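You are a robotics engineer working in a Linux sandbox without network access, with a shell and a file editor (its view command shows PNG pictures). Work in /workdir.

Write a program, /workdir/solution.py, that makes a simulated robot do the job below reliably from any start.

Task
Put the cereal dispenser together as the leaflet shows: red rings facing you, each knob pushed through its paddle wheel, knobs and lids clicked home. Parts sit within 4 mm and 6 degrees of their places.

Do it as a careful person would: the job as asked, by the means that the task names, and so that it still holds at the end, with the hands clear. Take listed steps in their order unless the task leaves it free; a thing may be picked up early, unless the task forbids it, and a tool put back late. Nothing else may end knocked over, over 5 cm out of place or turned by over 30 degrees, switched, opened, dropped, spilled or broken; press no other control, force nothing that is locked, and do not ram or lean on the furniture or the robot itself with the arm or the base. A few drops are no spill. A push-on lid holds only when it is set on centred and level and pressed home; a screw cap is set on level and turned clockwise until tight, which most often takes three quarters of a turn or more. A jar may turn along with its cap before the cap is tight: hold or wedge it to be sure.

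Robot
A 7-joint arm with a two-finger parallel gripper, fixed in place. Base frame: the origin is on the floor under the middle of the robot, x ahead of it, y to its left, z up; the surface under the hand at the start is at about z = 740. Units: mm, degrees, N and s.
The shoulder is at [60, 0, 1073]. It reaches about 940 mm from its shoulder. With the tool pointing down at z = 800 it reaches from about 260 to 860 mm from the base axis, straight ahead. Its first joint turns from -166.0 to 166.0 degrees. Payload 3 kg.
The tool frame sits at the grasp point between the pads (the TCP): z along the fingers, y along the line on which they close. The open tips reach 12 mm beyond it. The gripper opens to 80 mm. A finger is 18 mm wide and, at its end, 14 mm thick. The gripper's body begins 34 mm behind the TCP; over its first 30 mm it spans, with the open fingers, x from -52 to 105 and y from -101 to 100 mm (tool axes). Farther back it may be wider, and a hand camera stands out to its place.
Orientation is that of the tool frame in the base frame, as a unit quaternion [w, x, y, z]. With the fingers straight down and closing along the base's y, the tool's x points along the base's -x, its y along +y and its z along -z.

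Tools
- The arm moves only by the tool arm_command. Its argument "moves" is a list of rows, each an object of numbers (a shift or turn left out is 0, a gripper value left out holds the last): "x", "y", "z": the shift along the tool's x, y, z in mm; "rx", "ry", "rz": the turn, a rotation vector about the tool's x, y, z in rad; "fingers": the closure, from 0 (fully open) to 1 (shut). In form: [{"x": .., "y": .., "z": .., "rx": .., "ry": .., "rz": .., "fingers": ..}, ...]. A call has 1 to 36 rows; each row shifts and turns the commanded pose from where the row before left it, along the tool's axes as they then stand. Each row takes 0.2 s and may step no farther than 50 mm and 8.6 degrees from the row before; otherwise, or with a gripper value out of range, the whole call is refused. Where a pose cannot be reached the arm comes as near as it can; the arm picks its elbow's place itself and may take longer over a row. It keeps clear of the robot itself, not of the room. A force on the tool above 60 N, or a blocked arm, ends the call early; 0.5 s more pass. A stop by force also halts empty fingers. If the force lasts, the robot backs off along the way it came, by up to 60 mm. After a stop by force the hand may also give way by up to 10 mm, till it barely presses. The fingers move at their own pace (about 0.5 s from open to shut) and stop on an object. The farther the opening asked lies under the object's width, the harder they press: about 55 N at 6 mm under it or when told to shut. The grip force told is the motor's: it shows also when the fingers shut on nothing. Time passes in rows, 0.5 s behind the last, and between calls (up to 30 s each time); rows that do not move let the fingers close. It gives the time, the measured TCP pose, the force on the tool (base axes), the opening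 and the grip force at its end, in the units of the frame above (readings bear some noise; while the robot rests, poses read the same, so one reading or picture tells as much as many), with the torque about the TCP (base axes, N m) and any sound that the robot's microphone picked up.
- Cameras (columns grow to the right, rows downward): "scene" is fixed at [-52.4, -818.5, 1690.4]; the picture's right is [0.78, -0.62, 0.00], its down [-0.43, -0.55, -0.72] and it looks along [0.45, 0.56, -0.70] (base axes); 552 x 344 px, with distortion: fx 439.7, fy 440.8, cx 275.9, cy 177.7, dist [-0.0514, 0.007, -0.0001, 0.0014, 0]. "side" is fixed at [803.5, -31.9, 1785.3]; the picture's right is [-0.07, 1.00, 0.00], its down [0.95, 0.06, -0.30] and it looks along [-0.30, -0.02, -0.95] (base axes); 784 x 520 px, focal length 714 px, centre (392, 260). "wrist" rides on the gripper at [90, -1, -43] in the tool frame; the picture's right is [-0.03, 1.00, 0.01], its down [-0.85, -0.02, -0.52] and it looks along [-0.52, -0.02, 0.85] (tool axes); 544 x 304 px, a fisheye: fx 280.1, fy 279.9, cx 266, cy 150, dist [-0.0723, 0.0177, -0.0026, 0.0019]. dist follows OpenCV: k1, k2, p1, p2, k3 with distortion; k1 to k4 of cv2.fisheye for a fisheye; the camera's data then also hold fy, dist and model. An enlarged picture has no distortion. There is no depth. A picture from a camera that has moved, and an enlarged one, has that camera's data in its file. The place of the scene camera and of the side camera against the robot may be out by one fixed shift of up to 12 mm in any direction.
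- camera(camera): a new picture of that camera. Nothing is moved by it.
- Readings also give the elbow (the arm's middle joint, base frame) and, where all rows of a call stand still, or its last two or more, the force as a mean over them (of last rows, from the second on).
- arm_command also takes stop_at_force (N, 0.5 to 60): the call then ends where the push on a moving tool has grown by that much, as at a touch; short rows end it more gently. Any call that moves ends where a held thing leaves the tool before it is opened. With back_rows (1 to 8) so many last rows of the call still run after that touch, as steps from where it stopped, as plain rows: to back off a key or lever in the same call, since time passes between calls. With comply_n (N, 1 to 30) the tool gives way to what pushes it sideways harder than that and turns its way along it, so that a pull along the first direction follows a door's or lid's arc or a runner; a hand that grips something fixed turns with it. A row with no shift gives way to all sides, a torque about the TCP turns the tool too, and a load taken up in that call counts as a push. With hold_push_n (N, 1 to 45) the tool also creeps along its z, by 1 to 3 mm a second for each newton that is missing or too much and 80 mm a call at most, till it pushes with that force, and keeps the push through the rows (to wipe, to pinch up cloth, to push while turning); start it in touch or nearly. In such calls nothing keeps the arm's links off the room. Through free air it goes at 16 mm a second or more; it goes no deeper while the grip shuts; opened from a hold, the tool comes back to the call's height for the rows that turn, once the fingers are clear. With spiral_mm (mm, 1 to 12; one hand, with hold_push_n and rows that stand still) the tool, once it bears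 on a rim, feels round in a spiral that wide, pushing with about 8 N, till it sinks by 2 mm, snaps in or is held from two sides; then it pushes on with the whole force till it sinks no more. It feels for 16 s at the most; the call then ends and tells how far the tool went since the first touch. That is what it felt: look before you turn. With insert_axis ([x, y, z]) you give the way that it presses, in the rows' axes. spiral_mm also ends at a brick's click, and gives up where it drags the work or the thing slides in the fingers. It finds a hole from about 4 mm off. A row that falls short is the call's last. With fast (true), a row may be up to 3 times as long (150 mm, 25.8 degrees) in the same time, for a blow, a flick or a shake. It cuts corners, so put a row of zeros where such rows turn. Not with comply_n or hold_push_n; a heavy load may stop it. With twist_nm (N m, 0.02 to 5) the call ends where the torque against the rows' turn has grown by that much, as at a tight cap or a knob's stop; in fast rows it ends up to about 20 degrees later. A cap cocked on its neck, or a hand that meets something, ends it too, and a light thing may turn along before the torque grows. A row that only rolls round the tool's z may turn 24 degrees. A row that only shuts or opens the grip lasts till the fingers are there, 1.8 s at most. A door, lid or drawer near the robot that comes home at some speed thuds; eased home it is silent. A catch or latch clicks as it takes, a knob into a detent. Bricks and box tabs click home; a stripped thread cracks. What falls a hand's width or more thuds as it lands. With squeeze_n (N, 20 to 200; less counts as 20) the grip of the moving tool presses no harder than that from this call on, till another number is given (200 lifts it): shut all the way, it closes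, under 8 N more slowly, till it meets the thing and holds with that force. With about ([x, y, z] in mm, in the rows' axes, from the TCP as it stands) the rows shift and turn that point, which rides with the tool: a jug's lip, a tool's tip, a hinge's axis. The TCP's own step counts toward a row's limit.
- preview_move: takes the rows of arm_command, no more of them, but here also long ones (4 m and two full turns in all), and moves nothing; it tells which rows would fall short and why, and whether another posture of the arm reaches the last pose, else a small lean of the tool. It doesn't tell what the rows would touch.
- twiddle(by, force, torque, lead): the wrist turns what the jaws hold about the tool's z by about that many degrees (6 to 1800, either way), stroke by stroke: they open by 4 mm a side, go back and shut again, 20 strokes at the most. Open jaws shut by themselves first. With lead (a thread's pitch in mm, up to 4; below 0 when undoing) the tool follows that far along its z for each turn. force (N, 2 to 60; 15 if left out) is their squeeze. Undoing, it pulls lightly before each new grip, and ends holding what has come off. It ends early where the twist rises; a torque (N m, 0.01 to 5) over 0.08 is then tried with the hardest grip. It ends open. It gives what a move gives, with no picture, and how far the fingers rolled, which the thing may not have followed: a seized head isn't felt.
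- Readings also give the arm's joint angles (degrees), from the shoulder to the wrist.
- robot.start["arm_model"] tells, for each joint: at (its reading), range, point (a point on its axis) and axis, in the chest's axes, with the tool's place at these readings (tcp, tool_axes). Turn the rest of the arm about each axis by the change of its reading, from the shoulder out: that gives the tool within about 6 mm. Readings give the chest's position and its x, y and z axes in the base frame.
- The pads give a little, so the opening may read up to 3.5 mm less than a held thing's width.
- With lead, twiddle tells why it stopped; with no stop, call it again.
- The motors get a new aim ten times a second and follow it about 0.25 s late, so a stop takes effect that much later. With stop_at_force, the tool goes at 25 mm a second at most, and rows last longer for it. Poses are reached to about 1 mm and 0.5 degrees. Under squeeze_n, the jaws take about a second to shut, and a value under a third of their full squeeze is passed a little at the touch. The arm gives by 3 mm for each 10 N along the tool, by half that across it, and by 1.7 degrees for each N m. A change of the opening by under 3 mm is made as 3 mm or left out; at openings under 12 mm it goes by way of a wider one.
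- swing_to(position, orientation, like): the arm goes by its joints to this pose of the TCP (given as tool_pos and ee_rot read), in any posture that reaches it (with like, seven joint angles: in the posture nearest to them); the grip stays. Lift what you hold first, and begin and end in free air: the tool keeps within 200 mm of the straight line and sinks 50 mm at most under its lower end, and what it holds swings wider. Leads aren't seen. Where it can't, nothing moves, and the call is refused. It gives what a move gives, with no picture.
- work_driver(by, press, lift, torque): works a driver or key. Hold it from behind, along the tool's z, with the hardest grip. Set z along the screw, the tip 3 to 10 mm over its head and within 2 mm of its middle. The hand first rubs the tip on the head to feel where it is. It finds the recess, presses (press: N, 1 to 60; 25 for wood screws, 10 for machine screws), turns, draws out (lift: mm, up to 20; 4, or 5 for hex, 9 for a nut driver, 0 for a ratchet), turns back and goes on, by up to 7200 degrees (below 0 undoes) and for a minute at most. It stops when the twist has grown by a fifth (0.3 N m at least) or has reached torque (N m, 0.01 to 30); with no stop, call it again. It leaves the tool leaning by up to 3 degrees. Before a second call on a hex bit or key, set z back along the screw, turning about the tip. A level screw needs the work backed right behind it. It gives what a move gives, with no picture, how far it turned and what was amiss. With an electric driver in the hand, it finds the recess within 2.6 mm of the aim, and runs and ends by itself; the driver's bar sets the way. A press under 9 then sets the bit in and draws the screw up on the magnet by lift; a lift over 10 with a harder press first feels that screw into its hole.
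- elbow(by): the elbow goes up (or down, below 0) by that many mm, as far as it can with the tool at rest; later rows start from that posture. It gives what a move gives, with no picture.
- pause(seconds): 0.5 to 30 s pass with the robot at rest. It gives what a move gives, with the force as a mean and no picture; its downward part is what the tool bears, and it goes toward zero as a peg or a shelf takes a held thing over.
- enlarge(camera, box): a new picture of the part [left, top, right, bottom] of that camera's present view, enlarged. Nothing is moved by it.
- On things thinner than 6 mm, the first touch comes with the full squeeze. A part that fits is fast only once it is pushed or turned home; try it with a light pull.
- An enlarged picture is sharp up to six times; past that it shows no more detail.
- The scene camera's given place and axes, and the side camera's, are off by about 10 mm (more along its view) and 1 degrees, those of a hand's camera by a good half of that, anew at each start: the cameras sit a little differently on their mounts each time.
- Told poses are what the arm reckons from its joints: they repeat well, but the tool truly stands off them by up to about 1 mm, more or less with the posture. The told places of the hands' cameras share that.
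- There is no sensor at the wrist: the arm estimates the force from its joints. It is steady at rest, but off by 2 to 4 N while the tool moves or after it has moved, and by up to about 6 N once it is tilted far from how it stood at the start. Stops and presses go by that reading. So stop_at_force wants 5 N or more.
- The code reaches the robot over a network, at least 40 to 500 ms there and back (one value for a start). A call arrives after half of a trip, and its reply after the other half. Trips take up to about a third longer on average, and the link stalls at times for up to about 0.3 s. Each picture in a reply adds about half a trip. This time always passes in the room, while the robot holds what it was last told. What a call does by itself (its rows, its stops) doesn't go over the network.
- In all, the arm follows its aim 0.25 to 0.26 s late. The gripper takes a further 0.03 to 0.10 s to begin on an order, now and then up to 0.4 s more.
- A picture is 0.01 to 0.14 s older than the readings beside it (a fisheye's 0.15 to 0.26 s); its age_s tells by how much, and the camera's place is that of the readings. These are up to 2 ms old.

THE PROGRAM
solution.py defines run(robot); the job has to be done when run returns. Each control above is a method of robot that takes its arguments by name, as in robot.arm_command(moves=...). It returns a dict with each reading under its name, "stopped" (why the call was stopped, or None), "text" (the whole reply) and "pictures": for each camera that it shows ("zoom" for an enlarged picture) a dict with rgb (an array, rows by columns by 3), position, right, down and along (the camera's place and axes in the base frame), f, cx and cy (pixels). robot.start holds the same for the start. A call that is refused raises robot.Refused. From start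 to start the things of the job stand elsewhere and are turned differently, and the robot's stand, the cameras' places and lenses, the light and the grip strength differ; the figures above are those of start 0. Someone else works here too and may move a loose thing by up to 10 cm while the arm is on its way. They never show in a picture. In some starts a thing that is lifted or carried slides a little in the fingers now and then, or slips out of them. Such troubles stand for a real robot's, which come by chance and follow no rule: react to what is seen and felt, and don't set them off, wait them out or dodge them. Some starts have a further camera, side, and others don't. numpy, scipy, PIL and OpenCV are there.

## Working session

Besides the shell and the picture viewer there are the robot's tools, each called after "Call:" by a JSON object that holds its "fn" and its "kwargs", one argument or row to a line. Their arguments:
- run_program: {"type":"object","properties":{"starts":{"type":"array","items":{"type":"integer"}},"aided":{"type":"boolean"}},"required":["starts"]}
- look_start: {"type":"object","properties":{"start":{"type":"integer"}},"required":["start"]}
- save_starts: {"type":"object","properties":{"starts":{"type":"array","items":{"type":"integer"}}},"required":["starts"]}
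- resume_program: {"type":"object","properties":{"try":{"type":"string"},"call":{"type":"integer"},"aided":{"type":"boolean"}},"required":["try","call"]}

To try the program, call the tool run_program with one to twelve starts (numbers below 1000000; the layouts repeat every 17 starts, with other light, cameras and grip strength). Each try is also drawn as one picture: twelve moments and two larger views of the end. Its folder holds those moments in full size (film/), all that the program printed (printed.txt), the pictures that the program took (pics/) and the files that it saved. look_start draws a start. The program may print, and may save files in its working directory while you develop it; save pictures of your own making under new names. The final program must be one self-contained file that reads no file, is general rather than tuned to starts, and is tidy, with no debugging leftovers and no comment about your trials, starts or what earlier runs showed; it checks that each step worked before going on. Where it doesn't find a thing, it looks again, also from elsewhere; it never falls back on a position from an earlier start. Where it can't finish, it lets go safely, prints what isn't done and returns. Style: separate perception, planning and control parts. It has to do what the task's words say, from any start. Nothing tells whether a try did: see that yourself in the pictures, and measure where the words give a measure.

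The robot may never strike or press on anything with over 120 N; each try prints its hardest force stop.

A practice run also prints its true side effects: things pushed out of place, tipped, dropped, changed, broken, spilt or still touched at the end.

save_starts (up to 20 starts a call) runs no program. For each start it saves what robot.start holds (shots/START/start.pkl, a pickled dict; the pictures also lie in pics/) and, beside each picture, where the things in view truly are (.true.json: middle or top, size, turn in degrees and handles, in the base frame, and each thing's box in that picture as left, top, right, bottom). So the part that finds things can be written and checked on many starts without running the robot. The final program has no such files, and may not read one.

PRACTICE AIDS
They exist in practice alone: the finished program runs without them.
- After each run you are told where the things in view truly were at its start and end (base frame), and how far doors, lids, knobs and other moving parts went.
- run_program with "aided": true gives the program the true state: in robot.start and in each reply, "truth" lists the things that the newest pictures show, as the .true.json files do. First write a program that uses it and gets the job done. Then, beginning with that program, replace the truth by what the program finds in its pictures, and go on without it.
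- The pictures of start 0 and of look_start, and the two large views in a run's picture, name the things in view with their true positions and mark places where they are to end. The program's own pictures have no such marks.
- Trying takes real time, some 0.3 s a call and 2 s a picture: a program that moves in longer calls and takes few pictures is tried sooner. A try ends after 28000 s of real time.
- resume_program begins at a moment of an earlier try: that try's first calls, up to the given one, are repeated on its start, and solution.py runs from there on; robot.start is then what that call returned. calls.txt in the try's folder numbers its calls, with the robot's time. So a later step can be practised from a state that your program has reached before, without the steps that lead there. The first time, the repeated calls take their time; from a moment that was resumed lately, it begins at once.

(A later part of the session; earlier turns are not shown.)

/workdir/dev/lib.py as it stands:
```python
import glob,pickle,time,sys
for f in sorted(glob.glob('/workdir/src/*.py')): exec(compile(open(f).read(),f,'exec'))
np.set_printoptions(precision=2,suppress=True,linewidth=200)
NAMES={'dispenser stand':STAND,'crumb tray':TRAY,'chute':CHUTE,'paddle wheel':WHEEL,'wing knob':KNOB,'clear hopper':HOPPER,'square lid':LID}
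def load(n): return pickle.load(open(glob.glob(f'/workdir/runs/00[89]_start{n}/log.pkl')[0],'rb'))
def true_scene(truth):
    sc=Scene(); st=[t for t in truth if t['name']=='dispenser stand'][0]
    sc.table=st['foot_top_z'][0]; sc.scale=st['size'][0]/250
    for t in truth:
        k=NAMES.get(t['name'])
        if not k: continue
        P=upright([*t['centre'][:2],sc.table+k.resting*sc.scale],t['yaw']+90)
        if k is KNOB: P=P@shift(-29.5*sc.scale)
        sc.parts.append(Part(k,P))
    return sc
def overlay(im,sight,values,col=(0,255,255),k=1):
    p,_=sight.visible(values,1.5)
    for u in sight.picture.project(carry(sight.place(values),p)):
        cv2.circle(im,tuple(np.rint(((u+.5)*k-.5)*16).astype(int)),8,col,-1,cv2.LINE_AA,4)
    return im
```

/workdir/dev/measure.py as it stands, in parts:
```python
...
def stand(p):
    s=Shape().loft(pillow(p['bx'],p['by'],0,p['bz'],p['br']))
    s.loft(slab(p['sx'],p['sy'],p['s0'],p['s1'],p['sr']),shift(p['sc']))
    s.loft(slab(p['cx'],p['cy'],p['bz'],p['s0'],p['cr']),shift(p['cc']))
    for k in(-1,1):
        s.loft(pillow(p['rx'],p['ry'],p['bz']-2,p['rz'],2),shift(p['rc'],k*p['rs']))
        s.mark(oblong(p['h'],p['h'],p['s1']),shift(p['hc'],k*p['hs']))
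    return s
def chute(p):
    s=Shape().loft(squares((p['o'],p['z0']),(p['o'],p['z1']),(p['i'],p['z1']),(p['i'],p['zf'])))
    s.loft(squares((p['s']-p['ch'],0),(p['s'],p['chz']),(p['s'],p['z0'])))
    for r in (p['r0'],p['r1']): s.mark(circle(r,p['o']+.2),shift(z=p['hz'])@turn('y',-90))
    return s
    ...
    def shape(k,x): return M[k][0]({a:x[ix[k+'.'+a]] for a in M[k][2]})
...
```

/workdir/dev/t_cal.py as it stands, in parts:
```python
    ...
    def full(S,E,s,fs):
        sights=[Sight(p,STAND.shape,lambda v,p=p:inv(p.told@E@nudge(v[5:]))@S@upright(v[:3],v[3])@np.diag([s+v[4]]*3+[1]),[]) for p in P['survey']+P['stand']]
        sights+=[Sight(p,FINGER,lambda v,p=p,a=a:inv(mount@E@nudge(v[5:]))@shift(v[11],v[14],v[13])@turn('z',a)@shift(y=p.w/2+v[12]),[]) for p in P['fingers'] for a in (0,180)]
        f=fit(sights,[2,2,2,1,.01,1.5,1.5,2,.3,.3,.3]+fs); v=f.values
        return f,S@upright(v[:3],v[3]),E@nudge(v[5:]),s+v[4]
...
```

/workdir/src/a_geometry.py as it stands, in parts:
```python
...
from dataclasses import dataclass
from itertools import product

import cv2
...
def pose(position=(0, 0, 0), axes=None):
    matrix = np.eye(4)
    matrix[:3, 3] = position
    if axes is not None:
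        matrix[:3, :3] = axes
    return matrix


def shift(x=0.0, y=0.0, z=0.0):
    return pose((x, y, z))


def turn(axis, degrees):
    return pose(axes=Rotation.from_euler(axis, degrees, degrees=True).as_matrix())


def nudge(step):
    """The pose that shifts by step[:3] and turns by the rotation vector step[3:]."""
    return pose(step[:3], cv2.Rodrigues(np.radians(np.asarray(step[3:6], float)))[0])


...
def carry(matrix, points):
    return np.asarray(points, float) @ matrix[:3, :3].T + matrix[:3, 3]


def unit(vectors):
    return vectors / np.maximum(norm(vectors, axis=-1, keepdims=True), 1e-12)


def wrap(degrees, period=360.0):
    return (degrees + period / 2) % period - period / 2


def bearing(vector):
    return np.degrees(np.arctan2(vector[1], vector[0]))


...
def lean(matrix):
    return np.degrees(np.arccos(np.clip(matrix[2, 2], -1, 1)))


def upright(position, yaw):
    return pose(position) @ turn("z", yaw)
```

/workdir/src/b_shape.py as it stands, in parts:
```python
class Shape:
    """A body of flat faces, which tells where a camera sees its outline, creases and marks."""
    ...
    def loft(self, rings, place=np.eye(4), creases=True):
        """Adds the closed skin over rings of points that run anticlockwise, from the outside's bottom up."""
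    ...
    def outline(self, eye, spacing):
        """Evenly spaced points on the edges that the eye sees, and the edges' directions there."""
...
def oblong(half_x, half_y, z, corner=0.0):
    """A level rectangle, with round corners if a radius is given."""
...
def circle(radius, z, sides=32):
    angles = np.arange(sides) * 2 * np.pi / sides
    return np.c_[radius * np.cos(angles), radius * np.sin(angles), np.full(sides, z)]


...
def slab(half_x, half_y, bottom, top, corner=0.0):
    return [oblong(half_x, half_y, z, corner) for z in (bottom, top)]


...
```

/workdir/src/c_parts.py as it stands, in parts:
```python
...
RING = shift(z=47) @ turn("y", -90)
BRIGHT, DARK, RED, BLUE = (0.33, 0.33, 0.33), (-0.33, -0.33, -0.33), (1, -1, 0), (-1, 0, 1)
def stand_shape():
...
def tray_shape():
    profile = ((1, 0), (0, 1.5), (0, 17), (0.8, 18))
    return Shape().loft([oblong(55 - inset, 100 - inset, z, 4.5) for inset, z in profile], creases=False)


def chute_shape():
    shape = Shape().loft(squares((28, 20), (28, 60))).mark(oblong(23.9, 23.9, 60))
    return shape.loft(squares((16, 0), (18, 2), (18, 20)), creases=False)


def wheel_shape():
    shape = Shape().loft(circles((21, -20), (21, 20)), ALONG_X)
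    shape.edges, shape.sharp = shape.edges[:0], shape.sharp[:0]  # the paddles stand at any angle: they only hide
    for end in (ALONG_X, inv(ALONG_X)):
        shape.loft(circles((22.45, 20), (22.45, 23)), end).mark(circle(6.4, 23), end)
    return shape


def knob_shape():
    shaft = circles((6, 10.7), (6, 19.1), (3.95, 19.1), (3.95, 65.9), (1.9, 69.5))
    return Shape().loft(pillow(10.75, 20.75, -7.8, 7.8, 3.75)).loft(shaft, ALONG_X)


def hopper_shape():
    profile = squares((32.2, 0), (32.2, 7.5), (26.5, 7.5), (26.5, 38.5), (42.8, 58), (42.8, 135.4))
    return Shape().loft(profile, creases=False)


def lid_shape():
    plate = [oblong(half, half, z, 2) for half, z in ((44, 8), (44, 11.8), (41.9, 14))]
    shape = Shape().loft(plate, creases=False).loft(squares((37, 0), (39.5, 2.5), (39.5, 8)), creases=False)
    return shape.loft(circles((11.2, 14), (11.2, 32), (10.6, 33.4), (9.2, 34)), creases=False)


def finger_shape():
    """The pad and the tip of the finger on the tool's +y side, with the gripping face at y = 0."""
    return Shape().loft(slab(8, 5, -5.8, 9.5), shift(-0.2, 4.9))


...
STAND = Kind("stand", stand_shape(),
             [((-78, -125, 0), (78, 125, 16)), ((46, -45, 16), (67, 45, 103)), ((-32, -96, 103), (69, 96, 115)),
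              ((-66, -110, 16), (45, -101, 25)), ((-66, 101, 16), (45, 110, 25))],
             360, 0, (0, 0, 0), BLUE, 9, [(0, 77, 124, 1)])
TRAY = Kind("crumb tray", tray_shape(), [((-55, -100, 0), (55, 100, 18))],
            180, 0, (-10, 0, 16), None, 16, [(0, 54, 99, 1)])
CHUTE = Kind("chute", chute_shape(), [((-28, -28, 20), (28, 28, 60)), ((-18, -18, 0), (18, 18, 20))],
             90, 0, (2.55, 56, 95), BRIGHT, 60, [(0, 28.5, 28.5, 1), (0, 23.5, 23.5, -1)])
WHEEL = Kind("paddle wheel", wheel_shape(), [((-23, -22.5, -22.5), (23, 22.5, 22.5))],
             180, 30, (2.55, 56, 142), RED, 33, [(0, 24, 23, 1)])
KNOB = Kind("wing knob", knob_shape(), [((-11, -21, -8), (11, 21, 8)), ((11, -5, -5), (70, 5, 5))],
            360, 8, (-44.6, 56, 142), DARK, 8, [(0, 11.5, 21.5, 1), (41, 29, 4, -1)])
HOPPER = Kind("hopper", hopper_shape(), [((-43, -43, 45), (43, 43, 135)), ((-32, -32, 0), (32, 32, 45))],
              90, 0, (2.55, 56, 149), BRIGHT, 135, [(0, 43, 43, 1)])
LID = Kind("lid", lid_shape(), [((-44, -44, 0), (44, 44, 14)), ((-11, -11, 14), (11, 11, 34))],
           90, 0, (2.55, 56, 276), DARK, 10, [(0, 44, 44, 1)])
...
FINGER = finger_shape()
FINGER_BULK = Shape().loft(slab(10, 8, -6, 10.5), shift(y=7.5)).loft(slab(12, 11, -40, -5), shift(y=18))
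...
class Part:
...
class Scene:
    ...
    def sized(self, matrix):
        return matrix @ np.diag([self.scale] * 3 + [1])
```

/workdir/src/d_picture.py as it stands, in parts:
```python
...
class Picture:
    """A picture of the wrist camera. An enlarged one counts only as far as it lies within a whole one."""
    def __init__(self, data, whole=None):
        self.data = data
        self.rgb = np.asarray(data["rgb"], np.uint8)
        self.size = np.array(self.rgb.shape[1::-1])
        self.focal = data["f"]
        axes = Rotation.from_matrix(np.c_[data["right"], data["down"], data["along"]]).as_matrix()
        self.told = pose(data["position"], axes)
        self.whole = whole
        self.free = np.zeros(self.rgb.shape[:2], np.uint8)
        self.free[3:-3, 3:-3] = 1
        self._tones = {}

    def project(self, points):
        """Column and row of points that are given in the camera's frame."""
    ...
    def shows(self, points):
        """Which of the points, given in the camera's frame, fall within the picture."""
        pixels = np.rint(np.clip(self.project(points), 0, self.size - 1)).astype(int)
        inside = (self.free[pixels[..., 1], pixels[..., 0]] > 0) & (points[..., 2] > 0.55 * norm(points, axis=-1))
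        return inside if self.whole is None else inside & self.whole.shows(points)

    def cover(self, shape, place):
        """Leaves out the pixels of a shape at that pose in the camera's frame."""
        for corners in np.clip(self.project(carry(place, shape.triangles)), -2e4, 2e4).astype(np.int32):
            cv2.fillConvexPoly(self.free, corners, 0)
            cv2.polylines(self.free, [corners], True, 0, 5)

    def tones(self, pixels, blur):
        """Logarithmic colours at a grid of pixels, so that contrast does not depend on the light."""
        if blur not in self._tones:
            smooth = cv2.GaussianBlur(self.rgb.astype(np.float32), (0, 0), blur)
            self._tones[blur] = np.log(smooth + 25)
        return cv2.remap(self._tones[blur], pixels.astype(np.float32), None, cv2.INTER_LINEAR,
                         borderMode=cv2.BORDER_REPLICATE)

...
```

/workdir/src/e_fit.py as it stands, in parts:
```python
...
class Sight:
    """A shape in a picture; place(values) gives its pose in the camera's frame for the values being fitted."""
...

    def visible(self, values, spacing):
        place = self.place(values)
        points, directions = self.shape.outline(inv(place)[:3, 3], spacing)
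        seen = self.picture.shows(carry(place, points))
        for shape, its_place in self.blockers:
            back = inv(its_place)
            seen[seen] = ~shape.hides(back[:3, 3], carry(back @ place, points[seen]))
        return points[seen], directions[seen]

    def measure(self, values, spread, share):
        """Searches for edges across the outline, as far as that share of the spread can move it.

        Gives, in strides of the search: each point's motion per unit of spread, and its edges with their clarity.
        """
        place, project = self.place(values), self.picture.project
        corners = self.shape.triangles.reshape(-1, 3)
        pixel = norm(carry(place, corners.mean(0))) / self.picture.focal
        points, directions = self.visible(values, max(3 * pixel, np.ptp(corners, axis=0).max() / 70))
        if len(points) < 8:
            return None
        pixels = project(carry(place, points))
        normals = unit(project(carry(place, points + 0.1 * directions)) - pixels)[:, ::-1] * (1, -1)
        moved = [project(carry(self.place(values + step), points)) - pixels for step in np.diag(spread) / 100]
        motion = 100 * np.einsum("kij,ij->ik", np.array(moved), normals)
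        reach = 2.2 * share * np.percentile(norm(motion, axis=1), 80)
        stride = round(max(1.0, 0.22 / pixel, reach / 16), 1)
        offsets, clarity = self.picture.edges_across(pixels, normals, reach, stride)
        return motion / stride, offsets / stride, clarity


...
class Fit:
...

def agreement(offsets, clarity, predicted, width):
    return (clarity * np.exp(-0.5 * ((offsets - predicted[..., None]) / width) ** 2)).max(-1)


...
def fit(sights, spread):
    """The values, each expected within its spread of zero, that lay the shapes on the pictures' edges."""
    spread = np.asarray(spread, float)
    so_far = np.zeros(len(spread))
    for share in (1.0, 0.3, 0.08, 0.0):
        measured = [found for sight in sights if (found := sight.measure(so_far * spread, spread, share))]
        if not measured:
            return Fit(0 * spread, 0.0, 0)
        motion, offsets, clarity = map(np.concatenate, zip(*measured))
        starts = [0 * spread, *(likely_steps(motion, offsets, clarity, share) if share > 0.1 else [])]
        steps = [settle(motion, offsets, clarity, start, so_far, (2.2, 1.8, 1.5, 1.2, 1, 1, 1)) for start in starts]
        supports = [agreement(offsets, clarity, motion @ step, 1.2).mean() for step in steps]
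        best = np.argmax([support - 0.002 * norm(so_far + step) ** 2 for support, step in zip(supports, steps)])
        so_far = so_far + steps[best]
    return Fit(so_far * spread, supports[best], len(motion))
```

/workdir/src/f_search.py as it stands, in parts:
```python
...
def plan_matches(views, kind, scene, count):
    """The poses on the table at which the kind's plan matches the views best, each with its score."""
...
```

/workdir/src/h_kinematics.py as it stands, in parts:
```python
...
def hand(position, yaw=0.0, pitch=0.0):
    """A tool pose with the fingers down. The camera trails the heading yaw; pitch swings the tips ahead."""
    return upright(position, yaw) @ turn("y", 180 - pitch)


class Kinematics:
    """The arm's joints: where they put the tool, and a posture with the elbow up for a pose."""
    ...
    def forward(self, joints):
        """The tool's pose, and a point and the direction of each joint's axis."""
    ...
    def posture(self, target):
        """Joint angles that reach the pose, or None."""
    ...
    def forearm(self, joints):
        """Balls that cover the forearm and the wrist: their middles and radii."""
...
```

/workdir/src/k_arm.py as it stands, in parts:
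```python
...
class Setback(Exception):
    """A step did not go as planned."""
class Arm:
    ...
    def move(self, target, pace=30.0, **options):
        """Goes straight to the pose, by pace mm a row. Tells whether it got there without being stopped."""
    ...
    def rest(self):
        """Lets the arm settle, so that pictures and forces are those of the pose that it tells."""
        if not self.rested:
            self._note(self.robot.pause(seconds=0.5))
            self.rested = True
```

View /workdir/v/m.png

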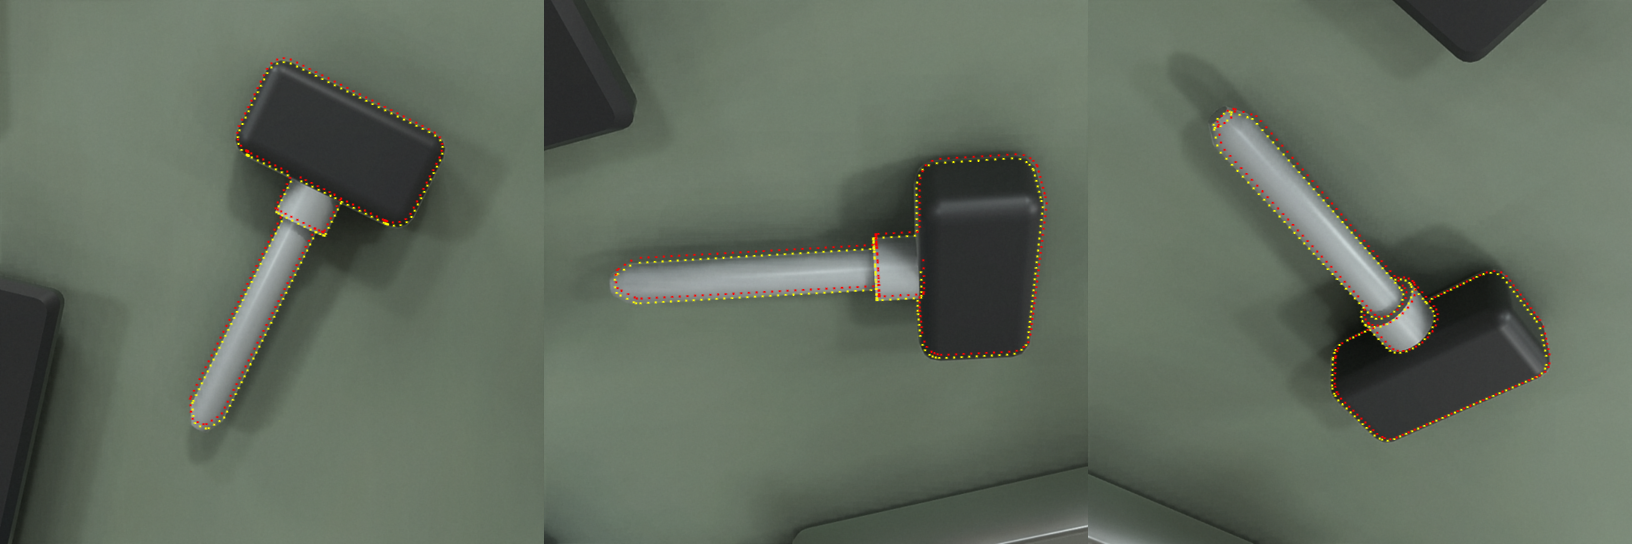

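```bash
cd /workdir && cat > src/g_vision.py <<'E'
# How far a fit may move a part: along x, y, z and about x, y, z.
ROUGH = (6, 6, 0, 0, 0, 6)
FINE = (2, 2, 0.7, 0, 0, 2)
SEATED = (2, 2, 3, 2, 2, 2)
GRIPPED = (3, 0.6, 3, 0.7, 4, 0.7)  # in the tool's frame: a part slides and swivels between the pads
CLEAR = 0.3  # the least support of a fit that is believed


class Vision:
    """Takes pictures with the wrist camera and lays the parts' shapes on them."""

    def __init__(self, robot, arm, scene):
        self.robot, self.arm, self.scene = robot, arm, scene
        self.whole = Picture(robot.start["pictures"]["wrist"])
        self.told_mount = inv(arm.pose) @ self.whole.told
        self.mount = self.told_mount  # the camera's pose in the tool's frame

    def snap(self, points=None, mask_fingers=True):
        """A whole picture, or one that is enlarged about some points."""
        self.arm.rest()
        if points is None:
            picture = Picture(self.robot.camera(camera="wrist")["pictures"]["wrist"])
        else:
            box = self.whole.box_about(carry(inv(self.arm.pose @ self.mount), points))
            picture = Picture(self.robot.enlarge(camera="wrist", box=box)["pictures"]["zoom"], self.whole)
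        picture.tool = picture.told @ inv(self.told_mount)
        picture.fingers = finger_places(self.arm.opening)
        for place in picture.fingers if mask_fingers else []:
            picture.cover(FINGER_BULK, inv(self.mount) @ place)
        if self.scene.held:
            self.scene.held.pose = picture.tool @ self.scene.in_hand
        return picture

    def snap_part(self, part):
        return self.snap(self.scene.bulk(part.kind, part.pose))

    def snap_fingers(self):
        tips = [carry(self.arm.pose @ place, FINGER.triangles[:, 0]) for place in finger_places(self.arm.opening)]
        return self.snap(np.concatenate(tips), mask_fingers=False)

    def views(self, pictures):
        return [(picture, picture.tool @ self.mount) for picture in pictures]

    def calibrate(self, stand, pictures, of_fingers):
        """Finds the camera's place on the hand together with the stand's pose, its front, and the kit's size."""
        def improve(state, pictures, of_fingers, share):
            _, place, scale, mount = state

            def of_stand(tool, values):
                return inv(tool @ mount @ nudge(values[5:])) @ place @ upright(values[:3], values[3]) @ np.diag(
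                    [scale + values[4]] * 3 + [1])

            def of_finger(finger, values):
                return inv(mount @ nudge(values[5:])) @ finger

            sights = [Sight(picture, STAND.shape, partial(of_stand, picture.tool), []) for picture in pictures]
            sights += [Sight(picture, FINGER, partial(of_finger, finger), [])
                       for picture in of_fingers for finger in picture.fingers]
            values, support = fit(sights, share * np.array([6, 6, 5, 2, 0.04, 4, 4, 5, 0.5, 0.5, 0.5]))
            return support, place @ upright(values[:3], values[3]), scale + values[4], mount @ nudge(values[5:])

        close = [picture for picture in pictures if picture.whole]
        states = [(0, stand.pose @ turn("z", yaw), self.scene.scale, self.mount) for yaw in (0, 180)]
        for _ in range(3):
            states = [improve(state, close, [], 1.0) for state in states]
        state = max(states, key=itemgetter(0))
        for fingers in ([], of_fingers):
            state = improve(state, pictures, fingers, 0.4)
        if state[0] > CLEAR:
            _, stand.pose, self.scene.scale, self.mount = state
            self.scene.table = stand.pose[2, 3]
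        return state[0] > CLEAR

    def measure(self, part, pictures, spread, frame=None):
        """The support and the pose of the best fit near the part's pose; the spread is meant in the frame."""
        frame = part.pose if frame is None else frame
        offset = self.scene.sized(inv(frame) @ part.pose)

        def place(seen_frame, values):
            return seen_frame @ nudge(values) @ offset

        sights = [Sight(picture, part.kind.shape, partial(place, inv(camera) @ frame),
                        self.scene.in_the_way(part, camera)) for picture, camera in self.views(pictures)]
        values, support = fit(sights, spread)
        return support, frame @ nudge(values) @ inv(frame) @ part.pose

    def track(self, part, spread):
        """Looks at a part and corrects its pose. Tells whether it is there."""
        picture = self.snap_part(part)
        held = part is self.scene.held
        support, found = self.measure(part, [picture], spread, picture.tool if held else None)
        if support > CLEAR:
            self.scene.move(part, found)
            if held:
                self.scene.in_hand = inv(picture.tool) @ found
        return support > CLEAR

    def candidates(self, kind, pictures):
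        """Things on the table that may be parts of that kind, the likeliest first."""
        rated = []
        for score, place in plan_matches(self.views(pictures), kind, self.scene, 8):
            support, place = self.measure(Part(kind, place), pictures, ROUGH)
            rated.append((score * support, Part(kind, place)))
        return [part for _, part in sorted(rated, key=itemgetter(0), reverse=True)]

    def face_ring(self, chute, pictures):
        """Turns the chute's frame so that its front is the side with the red ring. Tells whether it saw the ring."""
        redness = {}
        for yaw, (picture, camera) in product(range(0, 360, 90), self.views(pictures)):
            face = inv(camera) @ self.scene.sized(chute.pose @ turn("z", yaw)) @ RING
            points = carry(face, [circle(8, 0), circle(8, 0) + (-17, 17, 0)])
            if unit(face[:3, 2]) @ unit(face[:3, 3]) < -0.2 and picture.shows(points).all():
                ring, wall = np.median(picture.tones(picture.project(points), 0.7) @ RED, axis=1)
                redness[yaw] = max(redness.get(yaw, 0), ring - wall)
        best = max(redness, key=redness.get, default=None)
        if best is None or redness[best] < 0.2:
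            return False
        chute.pose = chute.pose @ turn("z", best)
        return True


E
cat > src/i_planner.py <<'E'
@dataclass(eq=False)
class Grip:
    tool: np.ndarray  # the tool's pose in the part's frame
    width: float  # of the part between the pads
    opening: float  # of the fingers before and after


def grips(kind, scale):
    """The ways to hold a part: each by a spot on it, and the hand's yaw and pitch."""
    around = range(0, 360, 90)
    width, spare, ways = {
        STAND: (75, 20, [((2.55, 0, 109), yaw, 0) for yaw in (0, 180)]),
        TRAY: (2.7, 24, [((-30, y, 15), 0, 12) for y in (-98.6, 98.6)]),
        CHUTE: (56, 18, [((0, 0, 49), yaw, pitch) for yaw in around for pitch in (0, 20)]),
        WHEEL: (46, 18, [((0, 0, 21), yaw, pitch) for yaw in (90, 270) for pitch in (0,)]),
        KNOB: (41.5, 18, [((2, 0, 11.3 / scale - 7.8), 180, pitch) for pitch in (0,)]),
        HOPPER: (2.9, 18, [((-0.45 * pitch, y, 124), 0, pitch) for y in (-41.4, 41.4)
                           for pitch in (0, 20, -20, 35, -35, 50, -50)]),
        LID: (22.4, 26, [((0, 0, 26 + abs(pitch) / 12), yaw, pitch) for yaw in (0, 30, 60)
                         for pitch in (0, 18, -20, -32)]),
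    }[kind]
    return [Grip(hand(scale * np.array(spot), yaw, pitch), scale * width, min(80, scale * width + spare))
            for spot, yaw, pitch in ways]


def awkwardness(tool):
    """How far the hand is from hanging straight down with its camera toward the robot."""
    return (180 - lean(tool)) / 20 + abs(wrap(bearing(tool[:3, 1]) - 90 - bearing(tool[:3, 3]))) / 90


class Planner:
    """Chooses grips, viewpoints and routes that the arm reaches and that keep clear of the work."""

    def __init__(self, reading, scene, vision):
        self.kinematics, self.scene, self.vision = Kinematics(reading), scene, vision
        lens = vision.mount[:3, 3]
        boxes = [((-33, -103, -110), (33, 103, -34)), ((-52, -45, -110), (-33, 45, -34)),
                 (lens - (18, 24, 30), lens + (20, 24, 14)), ((33, -20, -130), lens + (20, 20, -30))]
        self.body = np.concatenate([lattice(low, high, 14) for low, high in boxes])

    def room(self, joints, opening, part, in_hand=None):
        """The least distance from the arm and its load to the work. The fingers are free to touch the part."""
        tool = self.kinematics.forward(joints)[0]
        middles, radii = self.kinematics.forearm(joints)
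        fingers = [carry(tool @ place, FINGER_BULK.triangles[:, 0]) for place in finger_places(opening)]
        load = [] if in_hand is None else [self.scene.bulk(part.kind, tool @ in_hand)]
        body = carry(tool, self.body)
        return min(self.scene.distance(np.concatenate([body, *fingers, *load]), part).min(),
                   (self.scene.distance(middles, part) - radii).min(), body[:, 2].min() - self.scene.table)

    def cost(self, tool, grip, part):
        """What speaks against coming down to this pose; infinite if that cannot be done."""
        joints = self.kinematics.posture(tool)
        if joints is None or self.kinematics.posture(shift(z=HOVER) @ tool) is None:
            return np.inf
        room = self.room(joints, grip.opening, part)
        return awkwardness(tool) + max(0, 20 - room) / 3 if room > 2 else np.inf

    def grip_for(self, part, goal):
        """The best grip for taking the part to the goal, with the part's pose and goal among their equal turns."""
        period = 360 if part.kind is CHUTE else part.kind.symmetry
        plans = []
        for grip in grips(part.kind, self.scene.scale):
            ends = [min(((self.cost(end @ turn("z", yaw) @ grip.tool, grip, part), yaw)
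                         for yaw in range(0, 360, period))) for end in (part.pose, goal)]
            plans.append((ends[0][0] + ends[1][0], grip, turn("z", ends[0][1]), turn("z", ends[1][1])))
        cost, *plan = min(plans, key=itemgetter(0))
        if cost == np.inf:
            raise Setback(f"the {part.kind.name} cannot be reached")
        return plan

    def viewpoint(self, point, yaw, slant, distance):
        """A pose that the arm reaches, with the camera looking along yaw at the point, slanted from the vertical."""
        mount, outward = self.vision.mount, bearing(point)
        tilt = np.degrees(np.arctan2(-mount[0, 2], mount[2, 2]))
        for easing in np.linspace(0, 1, 6):
            eased_yaw, eased_slant = yaw + easing * wrap(outward - yaw), slant + easing * (55 - slant)
            tool = hand((0, 0, 0), eased_yaw, eased_slant - tilt)
            tool[:3, 3] = point - carry(tool @ mount, (0, 0, distance))
            for _ in range(6):
                joints = self.kinematics.posture(tool)
                if joints is None:
                    break
                if self.room(joints, 80, self.scene.held, self.scene.in_hand) > 35:
                    return tool
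                tool = tool @ mount @ shift(z=-40) @ inv(mount)
        raise Setback("there is no place to look from")

    def view_past_load(self, target, tool, opening):
        """A pose near the given one, turned the same way, from which the held part hides little of the target."""
        scene, rated = self.scene, []
        for x, y, z in product(range(-60, 61, 30), range(-60, 61, 30), (50, 80, 110, 140)):
            moved = shift(x, y, z) @ tool
            camera = moved @ self.vision.mount
            load = scene.held.kind.shape, scene.sized(inv(self.vision.mount) @ scene.in_hand)
            points = carry(inv(camera) @ scene.sized(target), oblong(1, 1, 0))
            rated.append((0, moved))
        return rated

    def route(self, start, joints, target, opening):
        """Where to rise to, and where and with which joint angles to arrive above the target."""
        scene = self.scene
        for height in min(start[2, 3], target[2, 3]) + np.arange(0, 480, 30):
            first, last = (shift(z=max(0, height - end[2, 3])) @ end for end in (start, target))
            leaving = joints if height <= start[2, 3] else self.kinematics.posture(first)
            arriving = self.kinematics.posture(last)
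            if leaving is None or arriving is None:
                break
            between = np.linspace(leaving, arriving, 2 + int(np.abs(arriving - leaving).max() / 3))
            if all(self.room(angles, opening, scene.held, scene.in_hand) > 22 for angles in between):
                return first, last, arriving
        raise Setback("there is no free way for the arm")


E
```

```text
(no output)
```

```bash
cd /workdir && ls runs/009_start9 && python - <<'E'
s=open('src/a_geometry.py').read()
s=s.replace("from itertools import product\n","from functools import partial\nfrom itertools import product\nfrom operator import itemgetter\n")
s+='''def lattice(low, high, spacing):
    """Points on the faces of a box."""
    points = np.array(list(product(*(np.linspace(a, b, 2 + int((b - a) / spacing)) for a, b in zip(low, high)))))
    return points[np.any((points == low) | (points == high), axis=1)]


'''
open('src/a_geometry.py','w').write(s)

s=open('src/c_parts.py').read()
a=s.index('@dataclass(eq=False)\nclass Kind')
s=s[:a]+'''def finger_places(opening):
    return [turn("z", yaw) @ shift(y=opening / 2) for yaw in (0, 180)]


@dataclass(eq=False)
class Kind:
    name: str
    count: int
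    shape: Shape
    boxes: list  # lowest and highest corner of each box that the part fills
    symmetry: int  # its shape is the same after this turn about z
    resting: float  # the height of its origin over the table before it is used
    tint: tuple  # weights of red, green and blue in which it stands out from the table; None for a mirror
    plan_height: float  # the height over the table at which it shows its plan
    plan: list  # rectangles: middle along x, half sizes, and 1, or -1 for the opposite tint
    host: "Kind" = None  # what it is fitted to
    seat: tuple = (0, 0, 0)  # its origin in the host's frame, on the left side

    def __post_init__(self):
        self.bulk = np.concatenate([lattice(low, high, 20) for low, high in self.boxes])


STAND = Kind("stand", 1, stand_shape(),
             [((-78, -125, 0), (78, 125, 16)), ((46, -45, 16), (67, 45, 103)), ((-32, -96, 103), (69, 96, 115)),
              ((-66, -110, 16), (45, -101, 25)), ((-66, 101, 16), (45, 110, 25))],
             symmetry=360, resting=0, tint=BLUE, plan_height=9, plan=[(0, 77, 124, 1)])
TRAY = Kind("crumb tray", 1, tray_shape(), [((-55, -100, 0), (55, 100, 18))],
            symmetry=180, resting=0, tint=None, plan_height=16, plan=[(0, 54, 99, 1)],
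            host=STAND, seat=(-9, 0, 16))
CHUTE = Kind("chute", 2, chute_shape(), [((-28, -28, 20), (28, 28, 60)), ((-18, -18, 0), (18, 18, 20))],
             symmetry=90, resting=0, tint=BRIGHT, plan_height=60, plan=[(0, 28.5, 28.5, 1), (0, 23.5, 23.5, -1)],
             host=STAND, seat=(2.55, 56, 95))
WHEEL = Kind("paddle wheel", 2, wheel_shape(), [((-23, -22.5, -22.5), (23, 22.5, 22.5))],
             symmetry=180, resting=30, tint=RED, plan_height=33, plan=[(0, 24, 23, 1)],
             host=CHUTE, seat=(0, 0, 47))
KNOB = Kind("wing knob", 2, knob_shape(), [((-11, -21, -8), (11, 21, 8)), ((11, -5, -5), (70, 5, 5))],
            symmetry=360, resting=7.8, tint=DARK, plan_height=8, plan=[(0, 11.5, 21.5, 1), (41, 29, 4, -1)],
            host=CHUTE, seat=(-47.1, 0, 47))
HOPPER = Kind("hopper", 2, hopper_shape(), [((-43, -43, 45), (43, 43, 135)), ((-32, -32, 0), (32, 32, 45))],
              symmetry=90, resting=0, tint=BRIGHT, plan_height=135, plan=[(0, 43, 43, 1)],
              host=CHUTE, seat=(0, 0, 54))
LID = Kind("lid", 2, lid_shape(), [((-44, -44, 0), (44, 44, 14)), ((-11, -11, 14), (11, 11, 34))],
           symmetry=90, resting=0, tint=DARK, plan_height=10, plan=[(0, 44, 44, 1)],
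           host=HOPPER, seat=(0, 0, 127.4))
KINDS = (STAND, TRAY, CHUTE, WHEEL, KNOB, HOPPER, LID)  # in the leaflet's order

FINGER = finger_shape()
FINGER_BULK = Shape().loft(slab(10, 8, -6, 10.5), shift(y=7.5)).loft(slab(12, 11, -40, -5), shift(y=18))


@dataclass(eq=False)
class Part:
    kind: Kind
    pose: np.ndarray
    side: int = None  # once it belongs to the dispenser: 1 on the left, -1 on the right, 0 in the middle


class Scene:
    """What is known of the work: the table's height, the kit's size and where its parts are."""

    def __init__(self):
        self.table = 740.0
        self.scale = 1.0
        self.parts = []
        self.held = None
        self.in_hand = None  # the held part's pose in the tool's frame

    def sized(self, matrix):
        return matrix @ np.diag([self.scale] * 3 + [1])

    def bulk(self, kind, place):
        return carry(self.sized(place), kind.bulk)

    def of_kind(self, kind, sides=(None, -1, 0, 1)):
        return [part for part in self.parts if part.kind is kind and part.side in sides]

    def host(self, kind, side):
        return self.of_kind(kind.host, (0, side))[0]

    def seat(self, kind, side):
        return self.host(kind, side).pose @ pose(self.scale * np.multiply(kind.seat, (1, side, 1)))

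    def move(self, part, place):
        """Notes a part's new pose. The stand takes along what is fitted to it."""
        change = place @ inv(part.pose)
        for other in self.parts:
            if part.kind is STAND and other.side is not None:
                other.pose = change @ other.pose
        part.pose = place

    def in_the_way(self, part, camera):
        """The shapes that may hide the part from the camera, each with its pose in the camera's frame."""
        eye, middle = camera[:3, 3], self.bulk(part.kind, part.pose).mean(0)
        line = np.linspace(eye, middle, 12)
        reach = self.scale * np.ptp(part.kind.bulk, axis=0).max()
        return [(other.kind.shape, self.sized(inv(camera) @ other.pose)) for other in self.parts
                if other is not part and self.distance_to(other, line).min() < reach]

    def distance_to(self, part, points):
        local = carry(inv(part.pose), points)
        boxes = self.scale * np.array(part.kind.boxes)
        return np.min([norm(local - np.clip(local, low, high), axis=1) for low, high in boxes], axis=0)

    def distance(self, points, but=None):
        """Each point's distance from the nearest part."""
        distances = [self.distance_to(part, points) for part in self.parts if part is not but]
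        return np.min([np.full(len(points), np.inf), *distances], axis=0)


'''
open('src/c_parts.py','w').write(s)

s=open('src/d_picture.py').read()
s=s.replace('''    def cover(self''','''    def box_about(self, points):
        """Left, top, right and bottom of a box in the picture with the points in it."""
        pixels = np.clip(self.project(points), 0, self.size)
        margin = 12 + 0.1 * np.ptp(pixels, axis=0).max()
        corners = np.clip([pixels.min(0) - margin, pixels.max(0) + margin], 0, self.size)
        return corners.astype(int).ravel().tolist()

    def cover(self''')
s=s.replace('''        self.whole = whole
''','''        self.whole = whole
        self.tool, self.fingers = None, []  # the tool's pose, and the fingers' in its frame
''')
open('src/d_picture.py','w').write(s)

s=open('src/e_fit.py').read()
a=s.index('@dataclass\nclass Fit'); b=s.index('def agreement')
s=s[:a]+s[b:]
s=s.replace("return Fit(0 * spread, 0.0, 0)","return 0 * spread, 0.0").replace("return Fit(so_far * spread, supports[best], len(motion))","return so_far * spread, supports[best]")
s=s.replace('''that lay the shapes on the pictures' edges."""''','''that lay the shapes on the pictures' edges.

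    With them comes their support: the mean clarity of the edges under the fitted outline.
    """''')
open('src/e_fit.py','w').write(s)

s=open('src/i_planner.py').read()
s='HOVER = 85  # the height over a grip from which the part is in the middle of the picture\n\n\n'+s
a=s.index("        lens = vision.mount"); b=s.index("    def room(")
s=s[:a]+'''        self.body = np.r_[lattice((-33, -103, -110), (33, 103, -34), 16), lattice((-52, -45, -110), (-40, 45, -34), 16)]
        self.camera = np.r_[lattice((-18, -24, -30), (20, 24, 14), 16), lattice((-55, -20, -90), (20, 20, -30), 25)]

'''+s[b:]
s=s.replace("body = carry(tool, self.body)","body = carry(tool, np.r_[self.body, self.camera + self.vision.mount[:3, 3]])")
a=s.index("    def viewpoint("); b=s.index("    def route(")
s=s[:a]+'''    def is_free(self, tool, opening):
        joints = self.kinematics.posture(tool)
        return joints is not None and self.room(joints, opening, self.scene.held, self.scene.in_hand) > 25

    def viewpoint(self, point, yaw, slant, height):
        """A pose with the camera at that height over the table, looking at the point along yaw and slanted."""
        mount, outward = self.vision.mount, bearing(point)
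        tilt = np.degrees(np.arctan2(-mount[0, 2], mount[2, 2]))
        for easing, rise in product(np.linspace(0, 1, 6), (0, 60, 120)):
            tool = hand((0, 0, 0), yaw + easing * wrap(outward - yaw), slant + easing * (55 - slant) - tilt)
            camera = tool @ mount
            distance = (point[2] - self.scene.table - height - rise) / camera[2, 2]
            tool[:3, 3] = point - carry(camera, (0, 0, distance))
            if self.is_free(tool, 80):
                return tool
        return None

    def view_past_load(self, target, tool, opening):
        """A pose near the given one, turned the same way, from which the held part hides little of the target."""
        scene, mount, rated = self.scene, self.vision.mount, []
        blockers = [(FINGER_BULK, inv(mount) @ place) for place in finger_places(opening)]
        blockers.append((scene.held.kind.shape, scene.sized(inv(mount) @ scene.in_hand)))
        for offset in product(range(-70, 71, 35), range(-70, 71, 35), (55, 95, 135)):
            seen = scene.sized(inv(pose(offset) @ tool @ mount) @ target.pose)
            points, _ = Sight(self.vision.whole, target.kind.shape, None, blockers).visible(seen, 8)
            whole, _ = target.kind.shape.outline(inv(seen)[:3, 3], 8)
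            rated.append((len(points) / len(whole) - norm(offset) / 500, pose(offset) @ tool))
        for _, view in sorted(rated, key=itemgetter(0), reverse=True):
            if self.is_free(view, opening):
                return view
        raise Setback(f"the {target.kind.name} cannot be seen from anywhere")

'''+s[b:]
open('src/i_planner.py','w').write(s)
s=open('src/e_fit.py').read()
s=s.replace('''    def visible(self, values, spacing):
        place = self.place(values)
''','''    def visible(self, place, spacing):
''').replace("self.visible(values, max","self.visible(place, max")
open('src/e_fit.py','w').write(s)
E
sed -i 's/p,_=sight.visible(values,1.5)/p,_=sight.visible(sight.place(values),1.5)/' dev/lib.py
python -c "
import pickle
d=pickle.load(open('shots/0/start.pkl','rb')); print(d['arm_model']['range'], list(d))"; grep -h -i -o ".\{60\}click.\{60\}" -r runs/*/printed.txt | head -3; cat runs/007_start0/printed.txt | cut -c1-400 | head -12
```

```text
calls.txt
film
film.png
log.pkl
pics
printed.txt
solution.py
[[-164.0, 164.0], [-99.0, 99.0], [-164.0, 164.0], [6.0, 174.0], [-164.0, 164.0], [-33.0, 179.0], [-209.0, 119.0]] ['stopped', 'text', 'time', 'tool_pos', 'ee_rot', 'contact_force', 'torque', 'width', 'finger_force', 'joint angles', 'elbow', 'chest position', 'chest axes', 'pictures', 'arm_model']
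swing [-0.1 -0.2 -0.4] [22.6, -0.6, 10.1, 140.8, 0.0, 39.9, 16.6] [0.2, 0.7, 0.3] 1.4 []
go [460.9 257.  790.8] err [ 0.   0.5 -0.5] [0.1  0.13 0.06] F [-0.7, -0.2, -0.4] w 79.9 t 2.8 []
grip 0 56.3 55.0 [-0.4, -0.3, -0.7]
go [460.9 257.  970.8] err [-0.7 -0.1 -0.4] [0.1  0.13 0.06] F [-0.8, 0.2, -1.3] w 56.3 t 5.7 []
swing [-0.1  1.5 -0.6] [2.0, 7.8, -6.8, 125.4, 1.2, 46.9, 0.5] [-1.4, 0.2, -0.8] 7.9 []
go [607.3 -46.4 909.3] err [ 0.1   0.74 -0.1 ] [ 0.11 -0.01 -0.06] F [-0.8, 0.6, -0.1] w 56.3 t 9.7 []
go [607.3 -46.4 883.3] err [0.4  0.24 2.5 ] [ 0.    0.   -0.06] F [-0.5, 0.0, 1.0] w 56.3 t 11.4 ["stopped in row 1: the force on the tool changed by as much as was asked; the commanded pose now lies on the row's line, as far along as the tool got"]
grip 80 79.9 0.1 [-0.5, 0.2, 0.8]
go [607.3 -46.4 986.3] err [0.   0.14 0.  ] [ 0.11 -0.01 -0.06] F [-0.2, 1.0, -1.3] w 79.9 t 13.6 []
[('dispenser stand', [599.0, -103.0, 798.0], -96.0, 0, [740.0, 855.0]), ('chute', [417.0, 179.0, 770.0], -95.0, 90, [740.0, 800.0]), ('chute', [607.0, -47.0, 865.0], -96.0, 90, [835.0, 896.0])]
WHEEL
swing [-0.4  0.1 -0.1] [11.4, 14.3, 0.0, 115.9, 0.2, 49.8, 34.2] [-1.1, -0.9, 0.1] 15.3 []
```

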